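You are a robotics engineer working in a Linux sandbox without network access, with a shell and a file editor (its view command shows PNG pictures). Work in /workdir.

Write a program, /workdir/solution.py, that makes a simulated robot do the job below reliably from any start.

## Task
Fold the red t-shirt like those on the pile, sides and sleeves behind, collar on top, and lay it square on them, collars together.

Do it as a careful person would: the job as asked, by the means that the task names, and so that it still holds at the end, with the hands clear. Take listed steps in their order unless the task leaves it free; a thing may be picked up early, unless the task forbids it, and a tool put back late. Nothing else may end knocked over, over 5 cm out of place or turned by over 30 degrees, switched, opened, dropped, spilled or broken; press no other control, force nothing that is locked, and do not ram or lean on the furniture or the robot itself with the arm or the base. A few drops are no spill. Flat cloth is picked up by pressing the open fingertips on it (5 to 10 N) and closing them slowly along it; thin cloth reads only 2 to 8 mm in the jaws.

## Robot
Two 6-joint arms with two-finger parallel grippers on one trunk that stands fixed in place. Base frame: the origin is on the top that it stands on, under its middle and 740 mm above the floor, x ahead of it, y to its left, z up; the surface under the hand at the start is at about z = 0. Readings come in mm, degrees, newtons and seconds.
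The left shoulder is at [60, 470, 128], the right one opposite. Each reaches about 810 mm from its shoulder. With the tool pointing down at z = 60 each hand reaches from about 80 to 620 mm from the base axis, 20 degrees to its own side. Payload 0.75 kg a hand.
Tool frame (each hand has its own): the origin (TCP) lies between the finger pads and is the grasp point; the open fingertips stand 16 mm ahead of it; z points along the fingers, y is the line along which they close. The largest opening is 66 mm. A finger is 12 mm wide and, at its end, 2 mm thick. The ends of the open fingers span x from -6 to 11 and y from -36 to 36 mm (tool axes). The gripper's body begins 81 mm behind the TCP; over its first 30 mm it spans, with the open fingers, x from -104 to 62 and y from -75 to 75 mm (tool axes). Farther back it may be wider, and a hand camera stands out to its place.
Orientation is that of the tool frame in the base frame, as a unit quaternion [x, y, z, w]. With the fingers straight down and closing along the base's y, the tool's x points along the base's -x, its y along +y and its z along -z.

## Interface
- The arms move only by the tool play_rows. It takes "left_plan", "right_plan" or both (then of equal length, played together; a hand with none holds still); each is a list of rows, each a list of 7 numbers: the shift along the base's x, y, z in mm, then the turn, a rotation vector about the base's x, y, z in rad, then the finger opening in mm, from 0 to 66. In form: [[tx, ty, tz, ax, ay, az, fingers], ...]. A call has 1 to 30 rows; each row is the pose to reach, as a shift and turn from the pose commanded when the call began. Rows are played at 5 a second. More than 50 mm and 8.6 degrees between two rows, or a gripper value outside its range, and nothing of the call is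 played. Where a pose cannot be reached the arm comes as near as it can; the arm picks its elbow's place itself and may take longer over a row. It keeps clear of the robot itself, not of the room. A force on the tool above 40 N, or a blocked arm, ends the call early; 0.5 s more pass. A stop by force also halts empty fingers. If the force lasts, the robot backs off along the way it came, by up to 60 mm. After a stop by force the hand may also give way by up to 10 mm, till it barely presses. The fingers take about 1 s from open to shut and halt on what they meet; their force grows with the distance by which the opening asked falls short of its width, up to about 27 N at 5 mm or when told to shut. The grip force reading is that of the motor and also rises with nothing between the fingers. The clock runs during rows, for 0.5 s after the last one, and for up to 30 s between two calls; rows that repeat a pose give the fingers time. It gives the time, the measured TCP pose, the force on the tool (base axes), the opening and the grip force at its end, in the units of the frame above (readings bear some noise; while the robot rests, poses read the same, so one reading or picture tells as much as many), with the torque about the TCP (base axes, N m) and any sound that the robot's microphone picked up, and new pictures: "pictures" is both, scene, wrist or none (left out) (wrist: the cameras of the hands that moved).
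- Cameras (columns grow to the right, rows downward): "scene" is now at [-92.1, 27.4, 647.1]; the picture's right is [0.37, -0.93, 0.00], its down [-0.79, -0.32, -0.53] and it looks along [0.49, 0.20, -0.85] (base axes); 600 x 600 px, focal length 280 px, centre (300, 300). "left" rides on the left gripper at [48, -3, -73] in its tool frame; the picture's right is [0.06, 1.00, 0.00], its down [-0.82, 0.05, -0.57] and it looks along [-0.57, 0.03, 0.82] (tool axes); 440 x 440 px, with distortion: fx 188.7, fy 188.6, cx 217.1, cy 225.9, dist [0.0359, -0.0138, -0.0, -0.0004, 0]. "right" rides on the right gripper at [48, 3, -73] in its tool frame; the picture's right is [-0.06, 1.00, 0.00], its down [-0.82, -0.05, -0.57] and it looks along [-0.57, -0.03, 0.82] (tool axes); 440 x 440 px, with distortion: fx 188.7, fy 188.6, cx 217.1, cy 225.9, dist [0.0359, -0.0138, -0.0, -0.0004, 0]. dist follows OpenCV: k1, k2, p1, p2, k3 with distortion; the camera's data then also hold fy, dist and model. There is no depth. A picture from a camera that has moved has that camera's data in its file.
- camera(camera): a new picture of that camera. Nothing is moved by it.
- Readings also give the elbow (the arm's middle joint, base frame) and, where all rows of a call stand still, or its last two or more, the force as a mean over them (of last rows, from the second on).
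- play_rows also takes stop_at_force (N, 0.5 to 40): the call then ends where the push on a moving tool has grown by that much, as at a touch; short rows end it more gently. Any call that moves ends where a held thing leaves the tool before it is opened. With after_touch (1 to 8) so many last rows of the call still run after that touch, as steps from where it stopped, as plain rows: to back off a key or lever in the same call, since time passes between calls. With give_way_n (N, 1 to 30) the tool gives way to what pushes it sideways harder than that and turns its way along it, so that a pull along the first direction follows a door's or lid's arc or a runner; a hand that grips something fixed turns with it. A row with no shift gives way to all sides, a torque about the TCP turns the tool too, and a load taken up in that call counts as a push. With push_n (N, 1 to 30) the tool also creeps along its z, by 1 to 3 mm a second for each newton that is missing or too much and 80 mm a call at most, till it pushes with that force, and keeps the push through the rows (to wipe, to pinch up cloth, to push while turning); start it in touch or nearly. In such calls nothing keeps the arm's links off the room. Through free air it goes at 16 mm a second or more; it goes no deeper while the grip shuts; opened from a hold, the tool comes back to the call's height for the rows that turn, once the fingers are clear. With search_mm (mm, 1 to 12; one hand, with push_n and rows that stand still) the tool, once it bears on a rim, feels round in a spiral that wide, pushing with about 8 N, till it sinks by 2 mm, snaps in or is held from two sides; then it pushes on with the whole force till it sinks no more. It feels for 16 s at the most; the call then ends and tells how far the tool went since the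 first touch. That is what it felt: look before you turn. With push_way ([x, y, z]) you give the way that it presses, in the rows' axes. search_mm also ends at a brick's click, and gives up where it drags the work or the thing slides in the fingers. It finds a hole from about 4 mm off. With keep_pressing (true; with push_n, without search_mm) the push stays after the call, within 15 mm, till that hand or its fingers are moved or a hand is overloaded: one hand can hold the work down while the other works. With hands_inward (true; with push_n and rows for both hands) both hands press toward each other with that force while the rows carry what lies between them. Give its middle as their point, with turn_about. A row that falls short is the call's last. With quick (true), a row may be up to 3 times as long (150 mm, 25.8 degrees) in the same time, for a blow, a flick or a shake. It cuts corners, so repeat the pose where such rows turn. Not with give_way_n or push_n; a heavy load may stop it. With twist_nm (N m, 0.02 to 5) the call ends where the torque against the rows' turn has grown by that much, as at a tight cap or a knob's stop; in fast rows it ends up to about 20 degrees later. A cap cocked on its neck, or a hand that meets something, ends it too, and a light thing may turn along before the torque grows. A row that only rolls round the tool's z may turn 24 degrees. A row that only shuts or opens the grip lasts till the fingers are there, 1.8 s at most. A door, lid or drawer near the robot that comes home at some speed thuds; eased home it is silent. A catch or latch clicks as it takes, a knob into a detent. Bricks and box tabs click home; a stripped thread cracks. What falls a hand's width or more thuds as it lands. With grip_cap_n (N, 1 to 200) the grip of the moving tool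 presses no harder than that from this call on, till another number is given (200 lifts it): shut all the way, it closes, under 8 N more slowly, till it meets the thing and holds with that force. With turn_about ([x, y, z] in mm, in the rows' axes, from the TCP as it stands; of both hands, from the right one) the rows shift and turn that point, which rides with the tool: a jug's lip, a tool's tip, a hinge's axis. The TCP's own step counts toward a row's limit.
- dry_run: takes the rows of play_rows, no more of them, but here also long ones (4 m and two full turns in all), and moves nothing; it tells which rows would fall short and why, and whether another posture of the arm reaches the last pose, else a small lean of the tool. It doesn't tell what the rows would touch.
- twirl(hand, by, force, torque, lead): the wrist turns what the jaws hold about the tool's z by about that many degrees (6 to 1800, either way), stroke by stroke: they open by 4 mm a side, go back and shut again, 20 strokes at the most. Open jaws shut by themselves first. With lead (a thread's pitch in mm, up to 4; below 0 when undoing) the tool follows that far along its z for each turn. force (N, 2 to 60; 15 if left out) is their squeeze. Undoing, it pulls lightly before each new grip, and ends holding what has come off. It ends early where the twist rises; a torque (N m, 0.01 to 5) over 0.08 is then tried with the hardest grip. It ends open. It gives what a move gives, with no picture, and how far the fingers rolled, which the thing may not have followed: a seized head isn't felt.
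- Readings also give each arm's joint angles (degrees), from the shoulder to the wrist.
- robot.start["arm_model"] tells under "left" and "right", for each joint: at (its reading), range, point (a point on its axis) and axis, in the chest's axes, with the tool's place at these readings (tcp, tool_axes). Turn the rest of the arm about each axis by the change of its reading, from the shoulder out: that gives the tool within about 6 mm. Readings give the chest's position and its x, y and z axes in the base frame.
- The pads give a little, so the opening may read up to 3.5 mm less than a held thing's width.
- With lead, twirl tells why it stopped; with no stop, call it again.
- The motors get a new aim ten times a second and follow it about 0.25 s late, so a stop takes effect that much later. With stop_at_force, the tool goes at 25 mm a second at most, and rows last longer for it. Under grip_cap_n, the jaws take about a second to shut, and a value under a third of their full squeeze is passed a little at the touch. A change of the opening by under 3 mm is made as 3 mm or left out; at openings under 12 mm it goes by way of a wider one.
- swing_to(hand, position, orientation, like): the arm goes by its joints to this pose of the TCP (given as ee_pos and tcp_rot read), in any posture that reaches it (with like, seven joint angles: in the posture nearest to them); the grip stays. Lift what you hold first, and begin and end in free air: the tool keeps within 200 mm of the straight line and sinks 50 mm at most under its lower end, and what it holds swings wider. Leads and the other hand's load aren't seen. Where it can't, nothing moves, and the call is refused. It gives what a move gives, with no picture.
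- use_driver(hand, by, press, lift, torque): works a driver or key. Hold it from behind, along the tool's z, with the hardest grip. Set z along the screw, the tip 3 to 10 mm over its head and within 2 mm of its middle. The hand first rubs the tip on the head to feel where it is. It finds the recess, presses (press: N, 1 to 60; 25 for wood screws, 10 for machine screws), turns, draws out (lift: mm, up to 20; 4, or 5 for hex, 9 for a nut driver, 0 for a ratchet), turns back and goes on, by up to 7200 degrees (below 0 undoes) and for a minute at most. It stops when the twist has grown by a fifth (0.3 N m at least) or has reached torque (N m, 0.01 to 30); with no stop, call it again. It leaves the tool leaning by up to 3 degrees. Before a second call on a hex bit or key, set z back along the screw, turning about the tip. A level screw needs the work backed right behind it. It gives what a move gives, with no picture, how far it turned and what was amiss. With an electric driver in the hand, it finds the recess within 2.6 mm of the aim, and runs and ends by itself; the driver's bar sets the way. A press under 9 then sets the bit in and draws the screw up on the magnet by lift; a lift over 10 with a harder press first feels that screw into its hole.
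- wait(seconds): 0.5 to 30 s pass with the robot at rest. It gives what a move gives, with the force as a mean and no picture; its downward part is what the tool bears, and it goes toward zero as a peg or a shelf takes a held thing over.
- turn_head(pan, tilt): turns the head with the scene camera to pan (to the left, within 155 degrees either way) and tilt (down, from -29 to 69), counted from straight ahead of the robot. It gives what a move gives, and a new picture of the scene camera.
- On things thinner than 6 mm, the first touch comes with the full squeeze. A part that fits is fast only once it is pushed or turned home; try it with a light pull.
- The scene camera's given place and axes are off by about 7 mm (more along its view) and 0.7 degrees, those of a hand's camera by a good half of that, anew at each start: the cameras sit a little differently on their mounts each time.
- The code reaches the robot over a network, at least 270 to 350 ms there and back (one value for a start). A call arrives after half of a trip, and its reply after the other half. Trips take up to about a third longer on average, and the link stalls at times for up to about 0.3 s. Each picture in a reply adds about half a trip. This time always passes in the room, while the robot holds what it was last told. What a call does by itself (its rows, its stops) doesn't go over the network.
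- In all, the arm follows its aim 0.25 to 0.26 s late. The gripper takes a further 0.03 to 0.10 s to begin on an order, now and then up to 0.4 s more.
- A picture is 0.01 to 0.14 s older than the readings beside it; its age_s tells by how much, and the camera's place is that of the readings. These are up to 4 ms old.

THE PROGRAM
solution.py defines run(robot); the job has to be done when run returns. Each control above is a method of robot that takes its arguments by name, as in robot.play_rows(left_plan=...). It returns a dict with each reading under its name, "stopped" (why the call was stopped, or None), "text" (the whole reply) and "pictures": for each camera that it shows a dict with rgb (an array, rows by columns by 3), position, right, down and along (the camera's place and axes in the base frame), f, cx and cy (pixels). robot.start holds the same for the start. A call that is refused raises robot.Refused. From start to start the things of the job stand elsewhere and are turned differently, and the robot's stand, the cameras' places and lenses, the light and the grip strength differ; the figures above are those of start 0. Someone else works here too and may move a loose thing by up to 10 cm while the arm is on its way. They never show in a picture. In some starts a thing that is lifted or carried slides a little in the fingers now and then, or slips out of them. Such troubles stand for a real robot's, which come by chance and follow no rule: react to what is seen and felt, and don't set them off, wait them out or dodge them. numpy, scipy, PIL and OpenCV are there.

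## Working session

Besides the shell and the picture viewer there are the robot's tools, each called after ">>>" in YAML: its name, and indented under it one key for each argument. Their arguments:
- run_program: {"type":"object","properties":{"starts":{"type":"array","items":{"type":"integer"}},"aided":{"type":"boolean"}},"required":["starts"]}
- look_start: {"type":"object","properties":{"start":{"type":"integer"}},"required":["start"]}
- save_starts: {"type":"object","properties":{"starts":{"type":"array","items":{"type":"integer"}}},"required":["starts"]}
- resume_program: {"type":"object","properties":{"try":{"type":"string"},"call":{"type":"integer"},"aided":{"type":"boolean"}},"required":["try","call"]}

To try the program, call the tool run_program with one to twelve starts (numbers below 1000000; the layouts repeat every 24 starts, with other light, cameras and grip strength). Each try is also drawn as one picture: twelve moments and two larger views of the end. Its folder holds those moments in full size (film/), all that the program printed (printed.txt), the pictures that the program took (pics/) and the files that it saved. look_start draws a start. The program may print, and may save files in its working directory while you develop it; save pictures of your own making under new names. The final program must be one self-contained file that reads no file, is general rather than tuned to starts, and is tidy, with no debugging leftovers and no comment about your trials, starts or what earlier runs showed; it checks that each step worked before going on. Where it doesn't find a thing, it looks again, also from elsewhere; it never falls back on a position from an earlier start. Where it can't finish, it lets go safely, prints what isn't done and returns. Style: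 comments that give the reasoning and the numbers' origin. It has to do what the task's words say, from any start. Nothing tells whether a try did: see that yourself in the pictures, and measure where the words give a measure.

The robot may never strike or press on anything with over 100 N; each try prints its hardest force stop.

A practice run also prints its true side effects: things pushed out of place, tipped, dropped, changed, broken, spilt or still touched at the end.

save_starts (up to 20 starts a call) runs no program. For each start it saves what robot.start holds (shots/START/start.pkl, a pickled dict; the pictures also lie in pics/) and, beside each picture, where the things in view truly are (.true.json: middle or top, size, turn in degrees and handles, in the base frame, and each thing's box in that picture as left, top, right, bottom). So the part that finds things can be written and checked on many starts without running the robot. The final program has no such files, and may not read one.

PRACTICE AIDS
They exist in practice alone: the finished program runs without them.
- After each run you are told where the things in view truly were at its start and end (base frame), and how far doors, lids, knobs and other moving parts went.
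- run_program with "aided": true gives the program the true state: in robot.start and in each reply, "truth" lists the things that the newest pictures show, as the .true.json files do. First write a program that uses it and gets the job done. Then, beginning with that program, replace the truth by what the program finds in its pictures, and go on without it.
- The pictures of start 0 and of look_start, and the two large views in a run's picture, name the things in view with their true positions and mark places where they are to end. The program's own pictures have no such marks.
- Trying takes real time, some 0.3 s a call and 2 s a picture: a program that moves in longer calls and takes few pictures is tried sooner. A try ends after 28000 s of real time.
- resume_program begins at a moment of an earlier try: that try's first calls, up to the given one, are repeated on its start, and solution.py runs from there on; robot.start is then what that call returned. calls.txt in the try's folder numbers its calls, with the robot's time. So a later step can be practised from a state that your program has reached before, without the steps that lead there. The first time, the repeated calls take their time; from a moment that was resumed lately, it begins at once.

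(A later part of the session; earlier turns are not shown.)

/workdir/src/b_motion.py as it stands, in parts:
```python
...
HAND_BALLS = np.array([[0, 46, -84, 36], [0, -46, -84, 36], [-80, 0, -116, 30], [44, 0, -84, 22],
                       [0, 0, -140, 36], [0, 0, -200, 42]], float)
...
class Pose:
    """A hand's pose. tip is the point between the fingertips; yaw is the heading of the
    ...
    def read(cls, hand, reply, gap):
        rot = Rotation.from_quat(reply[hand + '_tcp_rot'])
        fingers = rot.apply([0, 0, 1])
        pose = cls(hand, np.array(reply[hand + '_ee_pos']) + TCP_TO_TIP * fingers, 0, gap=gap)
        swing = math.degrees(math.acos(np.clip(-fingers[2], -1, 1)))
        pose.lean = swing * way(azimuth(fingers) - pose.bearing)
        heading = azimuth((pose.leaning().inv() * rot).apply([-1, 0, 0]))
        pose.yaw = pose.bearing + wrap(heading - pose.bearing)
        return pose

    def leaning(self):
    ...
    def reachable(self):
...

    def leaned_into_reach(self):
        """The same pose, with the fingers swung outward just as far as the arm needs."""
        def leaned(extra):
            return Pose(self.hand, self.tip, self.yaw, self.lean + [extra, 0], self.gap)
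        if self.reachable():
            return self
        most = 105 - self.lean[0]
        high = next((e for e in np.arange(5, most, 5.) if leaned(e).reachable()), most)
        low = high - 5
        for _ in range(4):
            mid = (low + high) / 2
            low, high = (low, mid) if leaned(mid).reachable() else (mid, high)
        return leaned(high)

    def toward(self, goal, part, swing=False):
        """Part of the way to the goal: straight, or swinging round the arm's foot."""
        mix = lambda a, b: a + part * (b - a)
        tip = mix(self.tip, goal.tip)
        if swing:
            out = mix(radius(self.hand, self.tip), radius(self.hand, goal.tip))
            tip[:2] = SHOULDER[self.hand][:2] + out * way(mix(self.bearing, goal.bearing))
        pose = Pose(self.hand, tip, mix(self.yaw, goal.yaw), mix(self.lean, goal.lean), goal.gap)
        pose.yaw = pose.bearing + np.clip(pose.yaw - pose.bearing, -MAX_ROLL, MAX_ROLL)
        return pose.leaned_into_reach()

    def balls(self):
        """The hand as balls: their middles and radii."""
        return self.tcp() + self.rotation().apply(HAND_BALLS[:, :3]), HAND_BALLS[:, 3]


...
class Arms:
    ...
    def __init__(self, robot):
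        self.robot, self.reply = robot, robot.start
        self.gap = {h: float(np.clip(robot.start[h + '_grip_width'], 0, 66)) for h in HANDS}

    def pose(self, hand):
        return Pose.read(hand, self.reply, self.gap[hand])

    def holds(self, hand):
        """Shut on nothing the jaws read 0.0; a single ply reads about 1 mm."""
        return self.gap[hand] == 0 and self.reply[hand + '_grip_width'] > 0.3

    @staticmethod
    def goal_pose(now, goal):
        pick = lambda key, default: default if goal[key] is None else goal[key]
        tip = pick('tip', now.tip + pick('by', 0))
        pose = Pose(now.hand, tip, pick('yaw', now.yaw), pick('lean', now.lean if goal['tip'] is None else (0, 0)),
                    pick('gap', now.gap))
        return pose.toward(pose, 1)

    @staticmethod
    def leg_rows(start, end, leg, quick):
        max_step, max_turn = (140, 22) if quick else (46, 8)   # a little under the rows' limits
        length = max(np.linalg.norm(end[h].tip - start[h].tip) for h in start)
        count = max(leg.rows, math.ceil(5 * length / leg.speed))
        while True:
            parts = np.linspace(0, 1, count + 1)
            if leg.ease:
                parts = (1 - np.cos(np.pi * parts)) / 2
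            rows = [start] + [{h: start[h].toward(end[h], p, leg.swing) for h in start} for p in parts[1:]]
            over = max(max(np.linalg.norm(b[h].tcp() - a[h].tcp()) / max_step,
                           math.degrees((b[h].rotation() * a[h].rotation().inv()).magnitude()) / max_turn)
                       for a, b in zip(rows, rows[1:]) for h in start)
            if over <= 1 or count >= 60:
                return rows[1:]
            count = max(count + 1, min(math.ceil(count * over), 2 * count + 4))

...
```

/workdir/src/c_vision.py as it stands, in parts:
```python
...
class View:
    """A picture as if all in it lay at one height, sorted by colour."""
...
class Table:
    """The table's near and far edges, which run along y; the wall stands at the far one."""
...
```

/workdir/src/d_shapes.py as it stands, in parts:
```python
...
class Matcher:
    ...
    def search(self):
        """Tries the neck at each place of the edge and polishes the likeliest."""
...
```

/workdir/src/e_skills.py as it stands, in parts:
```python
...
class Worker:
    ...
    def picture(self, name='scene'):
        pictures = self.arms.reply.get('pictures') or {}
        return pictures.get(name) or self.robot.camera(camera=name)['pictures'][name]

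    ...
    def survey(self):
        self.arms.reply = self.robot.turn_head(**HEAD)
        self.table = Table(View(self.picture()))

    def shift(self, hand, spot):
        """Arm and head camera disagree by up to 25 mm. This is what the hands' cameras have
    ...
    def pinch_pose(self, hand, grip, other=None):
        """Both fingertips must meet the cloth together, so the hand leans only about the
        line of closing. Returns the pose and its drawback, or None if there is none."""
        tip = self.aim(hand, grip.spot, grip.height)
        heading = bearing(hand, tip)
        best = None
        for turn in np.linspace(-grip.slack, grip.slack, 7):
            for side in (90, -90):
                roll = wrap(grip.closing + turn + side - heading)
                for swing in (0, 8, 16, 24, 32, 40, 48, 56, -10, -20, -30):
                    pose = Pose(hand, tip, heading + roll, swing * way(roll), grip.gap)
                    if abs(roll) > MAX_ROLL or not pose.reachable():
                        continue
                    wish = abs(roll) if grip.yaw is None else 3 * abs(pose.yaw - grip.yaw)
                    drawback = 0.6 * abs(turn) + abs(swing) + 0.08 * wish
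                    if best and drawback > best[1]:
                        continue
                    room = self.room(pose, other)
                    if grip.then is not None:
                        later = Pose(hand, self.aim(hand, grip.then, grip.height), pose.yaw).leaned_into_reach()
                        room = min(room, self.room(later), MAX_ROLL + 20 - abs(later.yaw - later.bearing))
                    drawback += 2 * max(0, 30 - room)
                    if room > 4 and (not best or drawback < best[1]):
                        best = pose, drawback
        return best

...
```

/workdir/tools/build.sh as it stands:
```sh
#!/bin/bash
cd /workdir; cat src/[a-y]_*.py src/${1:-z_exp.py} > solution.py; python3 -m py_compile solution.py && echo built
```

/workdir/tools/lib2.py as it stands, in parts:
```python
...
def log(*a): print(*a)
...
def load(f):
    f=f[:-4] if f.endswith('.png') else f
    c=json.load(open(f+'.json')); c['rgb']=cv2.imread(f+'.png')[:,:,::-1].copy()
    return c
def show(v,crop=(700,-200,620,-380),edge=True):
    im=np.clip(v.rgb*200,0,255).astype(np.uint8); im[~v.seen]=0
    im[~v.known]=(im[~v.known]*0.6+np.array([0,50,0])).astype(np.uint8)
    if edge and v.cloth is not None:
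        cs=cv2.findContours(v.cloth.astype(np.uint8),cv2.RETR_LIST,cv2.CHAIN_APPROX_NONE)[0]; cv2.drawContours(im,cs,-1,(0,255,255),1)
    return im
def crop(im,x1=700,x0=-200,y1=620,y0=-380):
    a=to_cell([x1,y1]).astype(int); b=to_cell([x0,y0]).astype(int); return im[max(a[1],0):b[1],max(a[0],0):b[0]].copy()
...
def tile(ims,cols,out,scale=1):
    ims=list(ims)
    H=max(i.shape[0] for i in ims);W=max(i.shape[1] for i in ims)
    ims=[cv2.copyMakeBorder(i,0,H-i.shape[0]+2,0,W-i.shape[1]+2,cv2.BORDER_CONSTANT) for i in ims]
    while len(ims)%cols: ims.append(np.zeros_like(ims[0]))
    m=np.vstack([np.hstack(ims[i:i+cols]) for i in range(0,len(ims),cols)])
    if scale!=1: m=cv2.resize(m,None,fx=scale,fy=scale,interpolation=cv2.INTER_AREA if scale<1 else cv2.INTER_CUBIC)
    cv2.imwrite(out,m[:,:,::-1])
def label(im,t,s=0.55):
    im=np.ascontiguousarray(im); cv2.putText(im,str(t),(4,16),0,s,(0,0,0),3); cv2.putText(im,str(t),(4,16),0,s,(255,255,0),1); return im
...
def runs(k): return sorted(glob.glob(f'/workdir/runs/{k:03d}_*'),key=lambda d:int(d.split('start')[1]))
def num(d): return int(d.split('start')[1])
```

View /workdir/out/a.png

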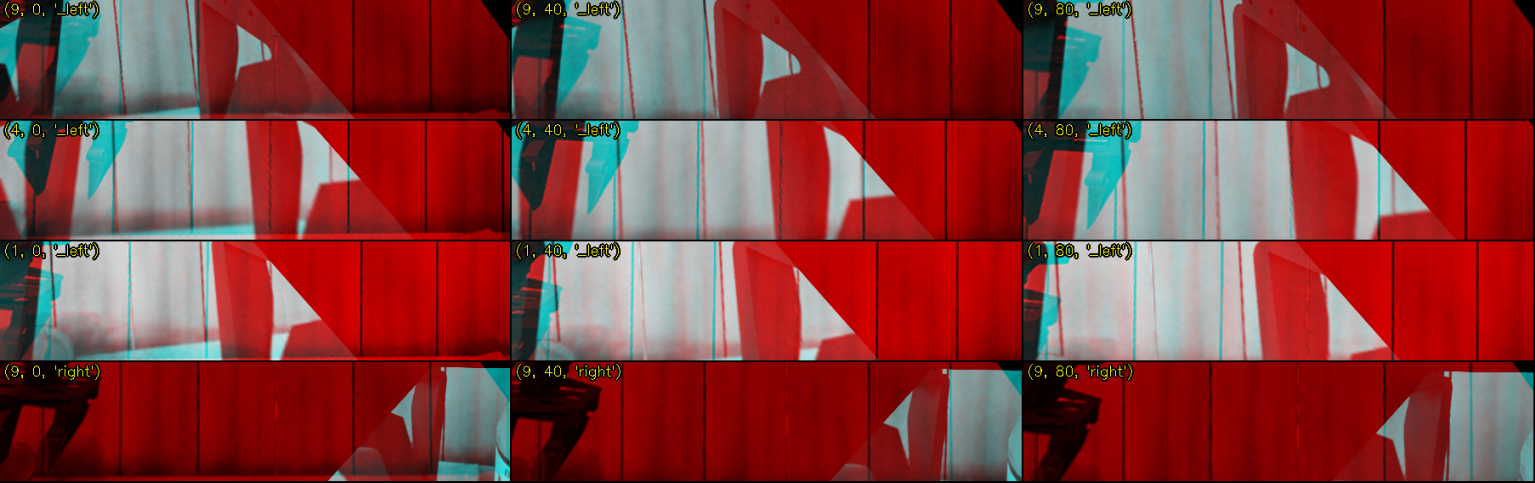

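```bash
cd /workdir; python3 - <<'E'
s=open('src/b_motion.py').read()
a=s.index("    def leaned_into_reach(self):"); b=s.index("    def toward(")
s=s[:a]+'''    def leaned_clear(self, wall):
        """The same pose, with the fingers swung outward just as far as it takes for the arm
        to reach, and for the hand's body to keep off the wall."""
        def leaned(extra):
            return Pose(self.hand, self.tip, self.yaw, self.lean + [extra, 0], self.gap)

        def fine(pose):
            if pose.tip[0] > wall - 150 and pose.lean[0] < 55:
                middles, radii = pose.balls()
                if (middles[:, 0] + radii).max() > wall - 20:
                    return False
            return pose.reachable()
        if fine(self):
            return self
        most = 105 - self.lean[0]
        high = next((e for e in np.arange(5, most, 5.) if fine(leaned(e))), most)
        low = high - 5
        for _ in range(4):
            mid = (low + high) / 2
            low, high = (low, mid) if fine(leaned(mid)) else (mid, high)
        return leaned(high)

'''+s[b:]
s=s.replace("        return pose.leaned_into_reach()\n","        return pose\n")
s=s.replace('''    @staticmethod
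    def goal_pose(now, goal):''','''    def goal_pose(self, now, goal):''').replace("return pose.toward(pose, 1)","return pose.toward(pose, 1).leaned_clear(self.wall)")
s=s.replace('''    @staticmethod
    def leg_rows(start,''','''    def leg_rows(self, start,''').replace('''[{h: start[h].toward(end[h], p, leg.swing) for h in start} for p in parts[1:]]''','''[{h: start[h].toward(end[h], p, leg.swing).leaned_clear(self.wall) for h in start}
                              for p in parts[1:]]''')
s=s.replace("        self.robot, self.reply = robot, robot.start\n","        self.robot, self.reply, self.wall = robot, robot.start, math.inf\n")
open('src/b_motion.py','w').write(s)
s=open('src/e_skills.py').read()
s=s.replace("pose.yaw).leaned_into_reach()","pose.yaw).leaned_clear(self.arms.wall)").replace("        self.table = Table(View(self.picture()))\n","        self.table = Table(View(self.picture()))\n        self.arms.wall = self.table.far\n")
s=s.replace("if room > 4 and","if room > 12 and (pose.tip[0] < self.table.far - 150 or self.table.far - (pose.balls()[0][:, 0] + HAND_BALLS[:, 3]).max() > 24) and")
open('src/e_skills.py','w').write(s)
E
tools/build.sh; for f in 620 520 570 670; do echo == $f; python3 tools/mock.py $f 2>&1 | cut -c1-200 | grep -E '!!|SETB|pinch |Error|line|cpu'; done
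```

```text
built
== 620
  5.5 #3 pinch left [ 32. 303.] yaw -39 [0. 0.] guess [0. 0.] shift [0. 0.]
 18.5 #7 pinch right [295.  68.] yaw -39 [ 3. 10.] guess [0. 0.] shift [0. 0.]
 33.9 #13 pinch right [385.  88.] yaw 112 [20. 25.] guess [0. 0.] shift [0. 0.]
 33.9 #13 pinch left [217. 265.] yaw -46 [0. 0.] guess [0. 0.] shift [0. 0.]
 52.7 #19 pinch left [218. -16.] yaw -160 [ 0. -0.] guess [0. 0.] shift [0. 0.]
 66.2 #24 pinch left [504.   0.] yaw -181 [21. 22.] guess [0. 0.] shift [0. 0.]
 77.9 #29 pinch left [290. 394.] yaw -40 [ 0. -0.] guess [0. 0.] shift [0. 0.]
 89.6 #34 pinch left [554. 281.] yaw -58 [ 32. -24.] guess [0. 0.] shift [0. 0.]
cpu 2.8371856212615967
== 520
end 97.39999999999999  93.6 #36    !! left wrist near straight (np.float64(3.3645178334129504), 0, {'left': [485.0, 206.0,
  5.5 #3 pinch left [ 32. 303.] yaw -39 [0. 0.] guess [0. 0.] shift [0. 0.]
 18.5 #7 pinch right [295.  68.] yaw -39 [ 3. 10.] guess [0. 0.] shift [0. 0.]
 33.7 #13 pinch right [369.  88.] yaw 100 [19. 15.] guess [0. 0.] shift [0. 0.]
 33.7 #13 pinch left [201. 265.] yaw -46 [0. 0.] guess [0. 0.] shift [0. 0.]
 51.9 #19 pinch left [203. -21.] yaw -153 [ 0. -0.] guess [0. 0.] shift [0. 0.]
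 65.8 #24 pinch left [483.  29.] yaw -159 [11. 28.] guess [0. 0.] shift [0. 0.]
 77.5 #29 pinch left [226. 395.] yaw -33 [ 0. -0.] guess [0. 0.] shift [0. 0.]
 86.7 #33    !! left joints [ -13.   11.  128. -113.   14.  125.] (-1, 6, {'left': [491.0, 321.0, 51.0]})
 89.0 #34 pinch left [501. 315.] yaw -31 [ 47. -10.] guess [0. 0.] shift [0. 0.]
 89.0 #34    !! left joints [ -13.   14.  129. -125.   16.  138.] (-1, 0, {'left': [491.0, 321.0, 31.0]})
 89.0 #34    !! left joints [ -13.   17.  129. -132.   18.  146.] (-1, 1, {'left': [491.0, 321.0, 16.0]})
 91.5 #35    !! left wrist near straight (np.float64(3.3645178334129504), 5, {'left': [485.0, 206.0, 26.0]})
 93.6 #36    !! left wrist near straight (np.float64(3.3645178334129504), 0, {'left': [485.0, 206.0, 26.0]})
cpu 2.97210955619812
== 570
  5.5 #3 pinch left [ 32. 303.] yaw -39 [0. 0.] guess [0. 0.] shift [0. 0.]
 18.5 #7 pinch right [295.  68.] yaw -39 [ 3. 10.] guess [0. 0.] shift [0. 0.]
 33.9 #13 pinch right [385.  88.] yaw 112 [20. 25.] guess [0. 0.] shift [0. 0.]
 33.9 #13 pinch left [217. 265.] yaw -46 [0. 0.] guess [0. 0.] shift [0. 0.]
 52.5 #19 pinch left [212. -18.] yaw -157 [ 0. -0.] guess [0. 0.] shift [0. 0.]
 65.4 #24 pinch left [496.  12.] yaw 4 [15. 19.] guess [0. 0.] shift [0. 0.]
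 76.5 #29 pinch left [265. 395.] yaw -37 [ 0. -0.] guess [0. 0.] shift [0. 0.]
 88.0 #34 pinch left [533. 295.] yaw -34 [39. -9.] guess [0. 0.] shift [0. 0.]
cpu 2.9864089488983154
== 670
  5.5 #3 pinch left [ 32. 303.] yaw -39 [0. 0.] guess [0. 0.] shift [0. 0.]
 18.5 #7 pinch right [295.  68.] yaw -39 [ 3. 10.] guess [0. 0.] shift [0. 0.]
 33.9 #13 pinch right [385.  88.] yaw 112 [20. 25.] guess [0. 0.] shift [0. 0.]
 33.9 #13 pinch left [217. 265.] yaw -46 [0. 0.] guess [0. 0.] shift [0. 0.]
 52.7 #19 pinch left [218. -16.] yaw -160 [ 0. -0.] guess [0. 0.] shift [0. 0.]
 65.6 #24 pinch left [504.   0.] yaw -1 [22. 23.] guess [0. 0.] shift [0. 0.]
 76.7 #29 pinch left [290. 394.] yaw -40 [ 0. -0.] guess [0. 0.] shift [0. 0.]
 88.4 #34 pinch left [554. 281.] yaw -58 [ 0. -0.] guess [0. 0.] shift [0. 0.]
cpu 3.3885388374328613
```

>>> run_program:
  starts: [0,1,3,4,6,7,8,9,10,13,16,17]
  aided: true

```text
start 0: the program ran to its end; ended at 103 s after 30 calls; force stops 0; side effects: none; picture: runs/008_start0/film.png
truly, at the start (base frame, mm): red t-shirt middle [222.0, 184.0, 32.0], its own corners (two of the hem, then the upper outer ends) [[177.0, 192.0, 2.0], [220.0, 171.0, 1.0], [262.0, 101.0, 1.0], [225.0, 293.0, 4.0]], the middle of its top edge [276.0, 205.0, 2.0], 21% lying open; softener bottle middle [600.0, -510.0, 125.0], turned -98.0 degrees; laundry soap middle [610.0, -400.0, 18.0], turned -78.0 degrees; folded blue t-shirt middle [255.0, -141.0, 31.0], turned -99.0 degrees; folded green t-shirt middle [252.0, -154.0, 10.0], turned -101.0 degrees
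truly, at the end (base frame, mm): red t-shirt middle [277.0, 233.0, 11.0], its own corners (two of the hem, then the upper outer ends) [[449.0, 381.0, 3.0], [447.0, 86.0, 2.0], [264.0, 212.0, 24.0], [230.0, 400.0, 1.0]], the middle of its top edge [180.0, 200.0, 6.0], 56% lying open; plastic bowl middle [540.0, 650.0, 48.0], turned -90.0 degrees; folded blue t-shirt middle [255.0, -141.0, 31.0], turned -99.0 degrees; folded green t-shirt middle [252.0, -154.0, 10.0], turned -101.0 degrees; softener bottle middle [600.0, -510.0, 125.0], turned -98.0 degrees; laundry soap middle [610.0, -400.0, 18.0], turned -78.0 degrees
end 102.9 102.9 #30 SETBACK the fingers shut on nothing

start 1: the program ran to its end; ended at 25 s after 8 calls; force stops 0; side effects: child tee is still touched; picture: runs/008_start1/film.png
truly, at the start (base frame, mm): red t-shirt middle [90.0, 149.0, 32.0], its own corners (two of the hem, then the upper outer ends) [[44.0, 151.0, 2.0], [90.0, 135.0, 1.0], [141.0, 72.0, 1.0], [78.0, 257.0, 4.0]], the middle of its top edge [140.0, 176.0, 2.0], 21% lying open; softener bottle middle [550.0, -560.0, 125.0], turned -98.0 degrees; laundry soap middle [560.0, -450.0, 18.0], turned -78.0 degrees; plastic bowl middle [490.0, 600.0, 48.0], turned -90.0 degrees; folded blue t-shirt middle [118.0, -197.0, 31.0], turned -79.0 degrees; folded green t-shirt middle [120.0, -199.0, 10.0], turned -82.0 degrees
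truly, at the end (base frame, mm): red t-shirt middle [303.0, 313.0, 26.0], its own corners (two of the hem, then the upper outer ends) [[293.0, 349.0, 4.0], [294.0, 164.0, 2.0], [391.0, 141.0, 1.0], [277.0, 532.0, 108.0]], the middle of its top edge [311.0, 350.0, 2.0], 43% lying open; plastic bowl middle [490.0, 600.0, 48.0], turned -90.0 degrees; folded blue t-shirt middle [118.0, -197.0, 31.0], turned -79.0 degrees; folded green t-shirt middle [120.0, -199.0, 10.0], turned -82.0 degrees
end 24.6  24.6 #8 SETBACK the fingers shut on nothing

start 3: the program ran to its end; ended at 73 s after 20 calls; force stops 0; side effects: none; picture: runs/008_start3/film.png
truly, at the start (base frame, mm): red t-shirt middle [169.0, 197.0, 32.0], its own corners (two of the hem, then the upper outer ends) [[124.0, 209.0, 2.0], [165.0, 183.0, 1.0], [200.0, 110.0, 1.0], [182.0, 305.0, 4.0]], the middle of its top edge [224.0, 212.0, 2.0], 21% lying open; softener bottle middle [600.0, -510.0, 125.0], turned -98.0 degrees; laundry soap middle [610.0, -400.0, 18.0], turned -78.0 degrees; plastic bowl middle [540.0, 650.0, 48.0], turned -90.0 degrees; folded blue t-shirt middle [182.0, -163.0, 31.0], turned -92.0 degrees; folded green t-shirt middle [180.0, -174.0, 10.0], turned -95.0 degrees
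truly, at the end (base frame, mm): red t-shirt middle [281.0, 171.0, 6.0], its own corners (two of the hem, then the upper outer ends) [[521.0, 291.0, 8.0], [456.0, 10.0, 3.0], [201.0, 17.0, 25.0], [264.0, 362.0, 8.0]], the middle of its top edge [206.0, 195.0, 6.0], 79% lying open; folded blue t-shirt middle [182.0, -163.0, 31.0], turned -92.0 degrees; folded green t-shirt middle [180.0, -174.0, 10.0], turned -95.0 degrees; softener bottle middle [600.0, -510.0, 125.0], turned -98.0 degrees; laundry soap middle [610.0, -400.0, 18.0], turned -78.0 degrees
end 72.8  72.8 #20 SETBACK the fingers shut on nothing

start 4: the program ran to its end; ended at 112 s after 35 calls; force stops 0; side effects: none; picture: runs/008_start4/film.png
truly, at the start (base frame, mm): red t-shirt middle [93.0, 211.0, 32.0], its own corners (two of the hem, then the upper outer ends) [[48.0, 223.0, 2.0], [89.0, 197.0, 1.0], [125.0, 125.0, 1.0], [105.0, 319.0, 4.0]], the middle of its top edge [148.0, 227.0, 2.0], 21% lying open; softener bottle middle [500.0, -510.0, 125.0], turned -98.0 degrees; laundry soap middle [510.0, -400.0, 18.0], turned -78.0 degrees; folded blue t-shirt middle [79.0, -213.0, 31.0], turned -97.0 degrees
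truly, at the end (base frame, mm): red t-shirt middle [223.0, 175.0, 12.0], its own corners (two of the hem, then the upper outer ends) [[99.0, 49.0, 10.0], [361.0, 97.0, 43.0], [208.0, 185.0, 14.0], [151.0, 382.0, 1.0]], the middle of its top edge [110.0, 173.0, 16.0], 38% lying open; softener bottle middle [500.0, -510.0, 125.0], turned -98.0 degrees; folded blue t-shirt middle [79.0, -213.0, 31.0], turned -97.0 degrees; folded green t-shirt middle [76.0, -228.0, 10.0], turned -100.0 degrees; laundry soap middle [510.0, -400.0, 18.0], turned -78.0 degrees; plastic bowl middle [440.0, 650.0, 48.0], turned -90.0 degrees
end 112.2 112.2 #35 SETBACK the fingers shut on nothing

start 6: the program ran to its end; ended at 16 s after 6 calls; force stops 0; side effects: none; picture: runs/008_start6/film.png
truly, at the start (base frame, mm): red t-shirt middle [129.0, 221.0, 32.0], its own corners (two of the hem, then the upper outer ends) [[85.0, 237.0, 2.0], [124.0, 208.0, 1.0], [154.0, 133.0, 1.0], [149.0, 328.0, 4.0]], the middle of its top edge [185.0, 233.0, 2.0], 21% lying open; softener bottle middle [550.0, -510.0, 125.0], turned -98.0 degrees; laundry soap middle [560.0, -400.0, 18.0], turned -78.0 degrees; folded blue t-shirt middle [215.0, -131.0, 31.0], turned -76.0 degrees; plastic bowl middle [490.0, 650.0, 48.0], turned -90.0 degrees; folded green t-shirt middle [217.0, -133.0, 10.0], turned -78.0 degrees
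truly, at the end (base frame, mm): red t-shirt middle [129.0, 221.0, 32.0], its own corners (two of the hem, then the upper outer ends) [[85.0, 237.0, 2.0], [124.0, 208.0, 1.0], [154.0, 133.0, 1.0], [149.0, 328.0, 4.0]], the middle of its top edge [185.0, 233.0, 2.0], 21% lying open; plastic bowl middle [490.0, 650.0, 48.0], turned -90.0 degrees; folded blue t-shirt middle [215.0, -131.0, 31.0], turned -76.0 degrees; softener bottle middle [550.0, -510.0, 125.0], turned -98.0 degrees; folded green t-shirt middle [217.0, -133.0, 10.0], turned -78.0 degrees; laundry soap middle [560.0, -400.0, 18.0], turned -78.0 degrees
end 15.4  15.4 #6 SETBACK the cloth slipped out

start 7: the program ran to its end; ended at 95 s after 28 calls; force stops 0; side effects: child tee is still touched; picture: runs/008_start7/film.png
truly, at the start (base frame, mm): red t-shirt middle [105.0, 160.0, 32.0], its own corners (two of the hem, then the upper outer ends) [[58.0, 159.0, 2.0], [105.0, 145.0, 1.0], [158.0, 85.0, 1.0], [87.0, 267.0, 4.0]], the middle of its top edge [153.0, 189.0, 2.0], 21% lying open; softener bottle middle [550.0, -560.0, 125.0], turned -98.0 degrees; laundry soap middle [560.0, -450.0, 18.0], turned -78.0 degrees; plastic bowl middle [490.0, 600.0, 48.0], turned -90.0 degrees
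truly, at the end (base frame, mm): red t-shirt middle [242.0, 243.0, 14.0], its own corners (two of the hem, then the upper outer ends) [[312.0, 197.0, 9.0], [470.0, 165.0, 9.0], [242.0, 287.0, 34.0], [132.0, 389.0, 6.0]], the middle of its top edge [218.0, 184.0, 21.0], 40% lying open; plastic bowl middle [490.0, 600.0, 48.0], turned -90.0 degrees; folded blue t-shirt middle [28.0, -253.0, 31.0], turned -88.0 degrees; folded green t-shirt middle [27.0, -260.0, 10.0], turned -90.0 degrees; softener bottle middle [550.0, -560.0, 125.0], turned -98.0 degrees; laundry soap middle [560.0, -450.0, 18.0], turned -78.0 degrees
end 94.4  94.4 #28 no corner

start 8: the program ran to its end; ended at 25 s after 7 calls; force stops 0; side effects: child tee is still touched; picture: runs/008_start8/film.png
truly, at the start (base frame, mm): red t-shirt middle [74.0, 167.0, 32.0], its own corners (two of the hem, then the upper outer ends) [[28.0, 173.0, 2.0], [72.0, 153.0, 1.0], [117.0, 86.0, 1.0], [71.0, 276.0, 4.0]], the middle of its top edge [126.0, 190.0, 2.0], 21% lying open; softener bottle middle [550.0, -460.0, 125.0], turned -98.0 degrees; laundry soap middle [560.0, -350.0, 18.0], turned -78.0 degrees; plastic bowl middle [490.0, 700.0, 48.0], turned -90.0 degrees; folded blue t-shirt middle [134.0, -191.0, 31.0], turned -71.0 degrees; folded green t-shirt middle [137.0, -197.0, 10.0], turned -73.0 degrees
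truly, at the end (base frame, mm): red t-shirt middle [280.0, 310.0, 29.0], its own corners (two of the hem, then the upper outer ends) [[314.0, 336.0, 2.0], [331.0, 169.0, 2.0], [329.0, 127.0, 2.0], [281.0, 535.0, 111.0]], the middle of its top edge [350.0, 354.0, 10.0], 32% lying open; plastic bowl middle [490.0, 700.0, 48.0], turned -90.0 degrees; folded blue t-shirt middle [134.0, -191.0, 31.0], turned -71.0 degrees; folded green t-shirt middle [137.0, -197.0, 10.0], turned -73.0 degrees
end 24.2  24.2 #7 SETBACK the cloth is not where it was seen

start 9: the program ran to its end; ended at 16 s after 6 calls; force stops 0; side effects: none; picture: runs/008_start9/film.png
truly, at the start (base frame, mm): red t-shirt middle [22.0, 209.0, 32.0], its own corners (two of the hem, then the upper outer ends) [[-20.0, 227.0, 2.0], [17.0, 196.0, 1.0], [41.0, 119.0, 1.0], [50.0, 314.0, 4.0]], the middle of its top edge [79.0, 216.0, 2.0], 21% lying open; softener bottle middle [500.0, -510.0, 125.0], turned -98.0 degrees; laundry soap middle [510.0, -400.0, 18.0], turned -78.0 degrees; plastic bowl middle [440.0, 650.0, 48.0], turned -90.0 degrees
truly, at the end (base frame, mm): red t-shirt middle [21.0, 210.0, 30.0], its own corners (two of the hem, then the upper outer ends) [[-20.0, 227.0, 2.0], [17.0, 196.0, 1.0], [41.0, 119.0, 1.0], [50.0, 314.0, 4.0]], the middle of its top edge [79.0, 216.0, 2.0], 21% lying open; plastic bowl middle [440.0, 650.0, 48.0], turned -90.0 degrees; softener bottle middle [500.0, -510.0, 125.0], turned -98.0 degrees; laundry soap middle [510.0, -400.0, 18.0], turned -78.0 degrees; folded blue t-shirt middle [86.0, -187.0, 31.0], turned -93.0 degrees; folded green t-shirt middle [84.0, -198.0, 10.0], turned -95.0 degrees
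end 15.2  15.2 #6 SETBACK the cloth slipped out

start 10: the program ran to its end; ended at 25 s after 8 calls; force stops 0; side effects: child tee is still touched; picture: runs/008_start10/film.png
truly, at the start (base frame, mm): red t-shirt middle [144.0, 50.0, 32.0], its own corners (two of the hem, then the upper outer ends) [[98.0, 50.0, 2.0], [144.0, 36.0, 1.0], [198.0, -26.0, 1.0], [128.0, 157.0, 4.0]], the middle of its top edge [194.0, 79.0, 2.0], 21% lying open; softener bottle middle [550.0, -560.0, 125.0], turned -98.0 degrees; laundry soap middle [560.0, -450.0, 18.0], turned -78.0 degrees; folded blue t-shirt middle [70.0, -214.0, 31.0], turned -88.0 degrees
truly, at the end (base frame, mm): red t-shirt middle [289.0, 302.0, 26.0], its own corners (two of the hem, then the upper outer ends) [[306.0, 300.0, 3.0], [282.0, 153.0, 2.0], [334.0, 179.0, 1.0], [277.0, 530.0, 115.0]], the middle of its top edge [300.0, 335.0, 12.0], 36% lying open; plastic bowl middle [490.0, 600.0, 48.0], turned -90.0 degrees
end 24.6  24.6 #8 SETBACK the fingers shut on nothing

start 13: the program ran to its end; ended at 57 s after 17 calls; force stops 0; side effects: child tee is still touched; picture: runs/008_start13/film.png
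truly, at the start (base frame, mm): red t-shirt middle [56.0, 166.0, 32.0], its own corners (two of the hem, then the upper outer ends) [[15.0, 187.0, 2.0], [50.0, 154.0, 1.0], [70.0, 75.0, 1.0], [90.0, 269.0, 4.0]], the middle of its top edge [113.0, 170.0, 2.0], 21% lying open; softener bottle middle [450.0, -560.0, 125.0], turned -98.0 degrees; laundry soap middle [460.0, -450.0, 18.0], turned -78.0 degrees; plastic bowl middle [390.0, 600.0, 48.0], turned -90.0 degrees
truly, at the end (base frame, mm): red t-shirt middle [274.0, 285.0, 28.0], its own corners (two of the hem, then the upper outer ends) [[297.0, 365.0, 5.0], [324.0, 82.0, 2.0], [318.0, 79.0, 11.0], [287.0, 524.0, 120.0]], the middle of its top edge [319.0, 314.0, 12.0], 35% lying open; plastic bowl middle [390.0, 600.0, 48.0], turned -90.0 degrees; softener bottle middle [450.0, -560.0, 125.0], turned -98.0 degrees; laundry soap middle [460.0, -450.0, 18.0], turned -78.0 degrees; folded blue t-shirt middle [64.0, -201.0, 31.0], turned -109.0 degrees; folded green t-shirt middle [59.0, -206.0, 10.0], turned -112.0 degrees
end 56.4  56.4 #17 SETBACK the shirt did not open

start 16: the program ran to its end; ended at 131 s after 38 calls; force stops 0; side effects: none; picture: runs/008_start16/film.png
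truly, at the start (base frame, mm): red t-shirt middle [15.0, 179.0, 32.0], its own corners (two of the hem, then the upper outer ends) [[-31.0, 172.0, 2.0], [17.0, 165.0, 1.0], [79.0, 113.0, 1.0], [-18.0, 283.0, 4.0]], the middle of its top edge [59.0, 216.0, 2.0], 21% lying open; softener bottle middle [500.0, -510.0, 125.0], turned -98.0 degrees; laundry soap middle [510.0, -400.0, 18.0], turned -78.0 degrees; folded blue t-shirt middle [107.0, -203.0, 31.0], turned -118.0 degrees; folded green t-shirt middle [100.0, -205.0, 10.0], turned -121.0 degrees
truly, at the end (base frame, mm): red t-shirt middle [279.0, 161.0, 10.0], its own corners (two of the hem, then the upper outer ends) [[487.0, 141.0, 27.0], [465.0, 64.0, 22.0], [251.0, 93.0, 20.0], [276.0, 218.0, 20.0]], the middle of its top edge [88.0, 210.0, 2.0], 47% lying open; plastic bowl middle [440.0, 650.0, 48.0], turned -90.0 degrees; softener bottle middle [500.0, -510.0, 125.0], turned -98.0 degrees; folded blue t-shirt middle [107.0, -203.0, 31.0], turned -118.0 degrees; folded green t-shirt middle [100.0, -205.0, 10.0], turned -121.0 degrees; laundry soap middle [510.0, -400.0, 18.0], turned -78.0 degrees
end 130.9 126.4 #36 carried real 659 l [478. 168.   8.] F[-8. 10.  6.] w4.2/6.4 [[484, 156, 21], [467, 77, 22]

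start 17: the program ran to its end; ended at 84 s after 24 calls; force stops 0; side effects: child pile is still touched; picture: runs/008_start17/film.png
truly, at the start (base frame, mm): red t-shirt middle [243.0, 183.0, 32.0], its own corners (two of the hem, then the upper outer ends) [[199.0, 169.0, 2.0], [248.0, 169.0, 1.0], [316.0, 126.0, 1.0], [197.0, 281.0, 4.0]], the middle of its top edge [282.0, 225.0, 2.0], 21% lying open; softener bottle middle [600.0, -510.0, 125.0], turned -98.0 degrees; laundry soap middle [610.0, -400.0, 18.0], turned -78.0 degrees; folded blue t-shirt middle [243.0, -93.0, 31.0], turned -113.0 degrees; folded green t-shirt middle [237.0, -95.0, 10.0], turned -115.0 degrees
truly, at the end (base frame, mm): red t-shirt middle [299.0, 182.0, 7.0], its own corners (two of the hem, then the upper outer ends) [[527.0, 293.0, 12.0], [419.0, 23.0, 2.0], [221.0, 26.0, 13.0], [251.0, 374.0, 3.0]], the middle of its top edge [110.0, 206.0, 2.0], 78% lying open; folded blue t-shirt middle [241.0, -80.0, 32.0], turned -112.0 degrees; folded green t-shirt middle [232.0, -76.0, 12.0], turned -115.0 degrees; softener bottle middle [600.0, -510.0, 125.0], turned -98.0 degrees; laundry soap middle [610.0, -400.0, 18.0], turned -78.0 degrees
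end 83.8  83.8 #24 SETBACK the fingers shut on nothing
```

```bash
cd /workdir; for n in 0 6 9 1 16; do echo == $n; cut -c1-150 runs/008_start$n/log.txt | grep -v -E 'layout|table'; done
```

```text
== 0
  5.8 #3 pinch left [213. 277.] yaw -24 [0. 0.] guess [0. 0.] shift [ 6. 20.]
  9.5 #4 pinched real 54 l [220. 295.  -0.] F[-1.  1. 12.] w2.5/26.6 [[177, 192, 2], [220, 171, 1], [262, 101, 1], [223, 284, 2]] [275.0, 205.0, 2.0] 
 17.4 #6 trailed real 133 l [268. 528. 109.] F[-1. -0.  4.] w2.5/27.3 [[300, 326, 2], [278, 173, 1], [359, 117, 8], [281, 525, 111]] [277.0, 334.0, 11
 20.4 #7 pinch right [355. 103.] yaw 26 [ 26. -19.] guess [2. 8.] shift [-1.73584906  1.54716981]
 23.9 #8 pinched real 192 r [351. 111.   5.] F[ 3. 11. 10.] w3.0/27.2 [[300, 326, 2], [278, 172, 1], [360, 116, 11], [280, 525, 109]] [278.0, 334.0, 1
 29.3 #9 width 408
 29.3 #9 across real 235 l [158. 343.  45.] F[ 5. -5.  0.] w2.5/26.5 r [151. -92.  56.] F[ 3. 11. -2.] w3.0/27.3 [[440, 255, 12], [428, -57, 4], [163,
 33.5 #11 top [164. 305.] -27 5.5 0.64 3.8
 36.4 #12 pinch right [427. -52.] yaw 52 [0. 0.] guess [-1.  2.] shift [-3.17245554  8.39226009]
 39.8 #13 pinched real 332 r [420. -38.   3.] F[ 4.  6. 10.] w2.8/27.0 [[440, 259, 11], [414, -47, 1], [167, -77, 53], [156, 334, 46]] [255.0, 111.0, 
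 45.6 #14 width 442
 45.6 #14 across real 384 l [157. 336.  48.] F[ 5. -5.  2.] w2.5/26.5 r [ 155. -122.   62.] F[ 3. 11. -1.] w2.5/27.0 [[359, 72, 17], [145, -123, 61], 
 49.7 #16 top [331. 233.] -131 1.7 1.0 3.5
 54.8 #18 pinch right [385. 109.] yaw 94 [27. 17.] guess [-2.  3.] shift [2.06047431 9.39629444]
 54.8 #18 pinch left [201. 269.] yaw -41 [0. 0.] guess [ 6. 19.] shift [-2.44005881 24.83362627]
 62.7 #19 pinched real 487 r [384. 125.  10.] F[ 4.  6. 10.] w4.0/8.0 l [199. 291.   1.] F[-0. -3.  9.] w3.5/26.9 [[372, 91, 22], [160, -114, 46], [43
 67.7 #20 hung real 526 l [573. 272. 409.] F[-9.  3. -5.] w3.5/27.2 r [536.  26. 404.] F[-6. -7. -3.] w3.8/7.9 [[605, 328, 140], [477, 92, 38], [545, 
 71.9 #21 laid real 556 l [190. 346.  23.] F[ 5. -4.  1.] w3.5/26.7 r [144.  86.  23.] F[-1. -5.  2.] w3.8/7.4 [[449, 381, 3], [451, 95, 2], [181, -14
 76.9 #23 flat [ 97. 220.] -9 9.9
 76.9 #23 mode 0 lean 0
 80.5 #24 pinch left [209.  -8.] yaw -159 [ 0. -0.] guess [ 1. 18.] shift [ 8.86306141 18.45661605]
 84.5 #25 pinched real 589 l [218.   8.  -2.] F[-0.  0. 11.] w3.5/19.9 [[449, 381, 3], [452, 95, 2], [186, -29, 7], [230, 399, 1]] [189.0, 195.0, 8.0]
 87.3 #26 carried real 606 l [251. 255.  14.] F[-0. -1.  4.] w3.2/19.1 [[449, 381, 3], [445, 85, 3], [259, 230, 24], [230, 400, 1]] [181.0, 201.0, 5.0
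 96.9 #28 no corner
 99.5 #29 pinch left [274. 403.] yaw -39 [ 0. -0.] guess [ 1. 20.] shift [ 1.36319472 28.26901713]
102.9 #30 pinched real 648 l [275. 430.  -1.] F[ 0. -0. 12.] w0.0/16.2 [[449, 381, 3], [447, 86, 2], [264, 212, 24], [230, 400, 1]] [180.0, 200.0, 6.0
102.9 #30 SETBACK the fingers shut on nothing
== 6
  6.1 #3 pinch left [135. 340.] yaw -32 [0. 0.] guess [0. 0.] shift [  2. -10.]
  7.5 #4 stopped None ["left hand out of reach, approached as far as the arm can: row 1 (row 1: the arm would meet the robot's body; short by 10.0 mm 
  7.5 #4 pinched real 16 l [137. 335.  27.] F[0. 0. 4.] w48.0/0.1 [[85, 237, 2], [124, 208, 1], [154, 133, 1], [149, 328, 4]] [185.0, 233.0, 2.0] 0.21
 15.4 #6 SETBACK the cloth slipped out
== 9
  6.0 #3 pinch left [ 31. 303.] yaw -38 [0. 0.] guess [0. 0.] shift [-8.  4.]
  7.4 #4 stopped None ["left hand out of reach, approached as far as the arm can: row 1 (row 1: the arm would meet the robot's body; short by 10.0 mm 
  7.4 #4 pinched real 30 l [ 29. 306.  27.] F[0. 0. 4.] w48.0/0.0 [[-20, 227, 1], [17, 196, 1], [41, 119, 1], [50, 314, 4]] [79.0, 216.0, 2.0] 0.21
 15.2 #6 SETBACK the cloth slipped out
== 1
  5.9 #3 pinch left [ 63. 257.] yaw -18 [0. 0.] guess [0. 0.] shift [-10. -20.]
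  9.9 #4 pinched real 51 l [ 52. 234.   3.] F[-0.  0.  7.] w3.2/27.6 [[43, 150, 2], [90, 135, 1], [141, 71, 1], [70, 237, 1]] [139.0, 177.0, 2.0] 0.21
 18.0 #6 trailed real 148 l [272. 529. 112.] F[-0. -0.  4.] w3.2/26.9 [[293, 349, 4], [294, 164, 2], [390, 141, 1], [278, 532, 110]] [311.0, 350.0, 2.
 21.0 #7 pinch right [386. 158.] yaw 30 [ 40. -26.] guess [-4. -8.] shift [  0.22641509 -39.54716981]
 24.6 #8 pinched real 206 r [380. 126.   1.] F[-1. -1.  7.] w0.0/24.9 [[293, 349, 4], [294, 164, 2], [391, 141, 1], [277, 532, 108]] [311.0, 350.0, 2.
 24.6 #8 SETBACK the fingers shut on nothing
== 16
  6.5 #3 pinch left [-29. 283.] yaw -6 [-0.  0.] guess [0. 0.] shift [18. -2.]
 14.2 #4 pinched real 88 l [-11. 278.   1.] F[ 2.  2. 12.] w2.9/6.1 [[-32, 172, 2], [17, 165, 1], [79, 113, 1], [-24, 270, 10]] [57.0, 216.0, 2.0] 0.2
 22.3 #6 trailed real 168 l [268. 531. 106.] F[1. 0. 4.] w2.7/5.7 [[241, 223, 15], [252, 86, 2], [423, 156, 1], [268, 533, 113]] [260.0, 338.0, 2.0] 0
 25.3 #7 pinch right [258. 112.] yaw 4 [ 13. -29.] guess [ 7. -1.] shift [ -9.20754717 -10.75471698]
 32.9 #8 pinched real 244 r [252. 107.   3.] F[ 1.  7. 10.] w3.6/8.9 [[234, 218, 15], [256, 105, 16], [423, 156, 1], [267, 533, 111]] [258.0, 336.0, 2
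 38.4 #9 width 411
 38.4 #9 across real 279 l [170. 321.  49.] F[ 4. -6.  0.] w2.7/5.2 r [ 139. -104.   56.] F[ 4. 14. -3.] w3.4/7.9 [[217, 8, 2], [148, -106, 66], [409,
 42.8 #11 top [379. 206.] -150 2.9 1.0 1.8
 48.1 #13 pinch right [391.  71.] yaw 99 [12. 10.] guess [ -7. -10.] shift [  0.67428619 -15.57857113]
 48.1 #13 pinch left [267. 281.] yaw -60 [ 0. -0.] guess [13. -3.] shift [ 3.0404526  -6.81396029]
 56.0 #14 pinched real 367 r [389.  63.   2.] F[-2. -1. 12.] w2.9/33.2 l [270. 272.   2.] F[-3.  0. 10.] w3.9/10.8 [[229, 16, 2], [171, -106, 24], [42
 60.7 #15 hung real 402 l [533. 264. 413.] F[-3.  0. -1.] w3.6/10.0 r [509.  21. 404.] F[ -9. -10.  -7.] w2.9/32.4 [[469, 284, 55], [494, 13, 37], [50
 64.7 #16 laid real 429 l [172. 318.  20.] F[ 5. -7.  1.] w3.6/10.3 r [128.  66.  22.] F[0. 3. 4.] w2.9/32.9 [[485, 279, 5], [466, -6, 2], [200, 3, 28
 69.5 #18 flat [ 59. 214.] -9 5.7
 69.5 #18 mode 2 lean 35
 72.9 #19 pinch left [210.   1.] yaw -129 [ 0. -0.] guess [ 6. -5.] shift [ 4.29819669 -3.22514886]
 77.1 #20 pinched real 473 l [214.  -4.   2.] F[ 2. -6. 10.] w2.9/33.5 [[485, 279, 5], [466, -6, 2], [138, -64, 10], [225, 385, 1]] [92.0, 192.0, 2.0]
 80.1 #21 carried real 494 l [247. 191.  10.] F[ 2. -1.  4.] w2.8/33.0 [[485, 279, 4], [422, -2, 11], [266, 125, 21], [225, 385, 1]] [90.0, 199.0, 2.0
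 88.6 #24 pinch left [417.  29.] yaw -149 [-0. -0.] guess [ 2. -5.] shift [ -5.96655793 -18.76965744]
 92.5 #25 pinched real 530 l [412.   6.   2.] F[-4.  6. 11.] w2.5/33.0 [[479, 282, 4], [411, -1, 1], [255, 106, 20], [224, 387, 1]] [83.0, 208.0, 2.0]
 94.5 #26 carried real 542 l [461.  93.   9.] F[ 8. -5.  6.] w2.4/33.1 [[478, 290, 3], [465, 91, 9], [260, 106, 22], [224, 387, 1]] [84.0, 207.0, 2.0]
102.7 #29 pinch left [271. 366.] yaw -69 [ 0. -0.] guess [ 4. -7.] shift [ 2.34591653 -6.76864265]
106.8 #30 pinched real 577 l [273. 358.   2.] F[-4.  1. 11.] w2.7/33.2 [[478, 290, 3], [477, 99, 22], [260, 106, 21], [238, 395, 1]] [90.0, 213.0, 2.0
109.7 #31 carried real 593 l [240. 170.  13.] F[-4. 10.  4.] w2.5/32.9 [[482, 268, 19], [477, 99, 22], [258, 101, 22], [266, 210, 21]] [89.0, 209.0, 2
116.7 #34 pinch left [462. 279.] yaw -18 [16.  3.] guess [ -3. -13.] shift [  1.02802261 -10.79362589]
124.3 #35 pinched real 648 l [465. 262.   3.] F[ 0. -3. 10.] w4.5/7.4 [[474, 258, 22], [468, 87, 25], [249, 98, 21], [261, 223, 21]] [77.0, 201.0, 2.0
126.4 #36 carried real 659 l [478. 168.   8.] F[-8. 10.  6.] w4.2/6.4 [[484, 156, 21], [467, 77, 22], [250, 95, 21], [269, 220, 22]] [82.0, 206.0, 2.0
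```

```bash
cd /workdir; cat > tools/tops.py <<'E'
# usage: tops.py run tag[,nth][+offset] ... : top views of the scene picture at (or after) each logged tag, one row per start
exec(open('/workdir/tools/lib2.py').read())
import re,argparse
ap=argparse.ArgumentParser(); ap.add_argument('run',type=int); ap.add_argument('tags',nargs='+'); ap.add_argument('-s',default=''); ap.add_argument('-c',type=int,default=0)
ap.add_argument('-b',default='640,0,560,-160'); ap.add_argument('-z',type=float,default=3); ap.add_argument('-k',type=float,default=1); ap.add_argument('-o',default='out/a.png'); ap.add_argument('-e',action='store_true')
a=ap.parse_args(); ims=[]; box=[int(x) for x in a.b.split(',')]
for d in runs(a.run):
    if a.s and str(num(d)) not in a.s.split(','): continue
    L=open(d+'/log.txt').read().split('\n'); pics={int(os.path.basename(f)[:3]):f for f in glob.glob(d+'/pics/*_scene.png')}
    first=sorted(pics)[1] if len(pics)>1 else 0
    ref=d+'/pics/001_scene.png' if os.path.exists(d+'/pics/001_scene.png') else pics[min(pics)]
    T=Table(View(load(ref)))
    for tag in a.tags:
        m=re.match(r'([a-zA-Z_]+)(?:,(-?\d+))?([+-]\d+)?$',tag); off=int(m[3] or 0)
        hits=[int(re.search(r'#(\d+)',l)[1]) for l in L if re.search(r'#\d+ '+m[1]+r'\b',l)] if m[1]!='end' else [max(pics)]
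        if m[2]: hits=hits[int(m[2]):][:1]
        for h in hits:
            ks=sorted(pics); later=[i for i,k in enumerate(ks) if k>=h]
            if not later or not 0<=later[0]+off<len(ks): continue
            k=ks[later[0]+off]; v=View(load(pics[k]),a.z,T); im=show(v,edge=a.e) if a.e else np.clip(v.rgb**0.8*200,0,255).astype(np.uint8)
            ims.append(label(crop(im,*box),f'{num(d)} {m[1]} #{k}',0.45))
tile(ims,a.c or min(4,len(ims)),a.o,a.k)
E
python3 tools/tops.py 8 trailed -b 520,100,600,-60 -c 4 -k 1.1 -o out/a.png;  python3 tools/tops.py 8 across+1 flat -c 4  -o out/b.png
```

```text
(no output)
```

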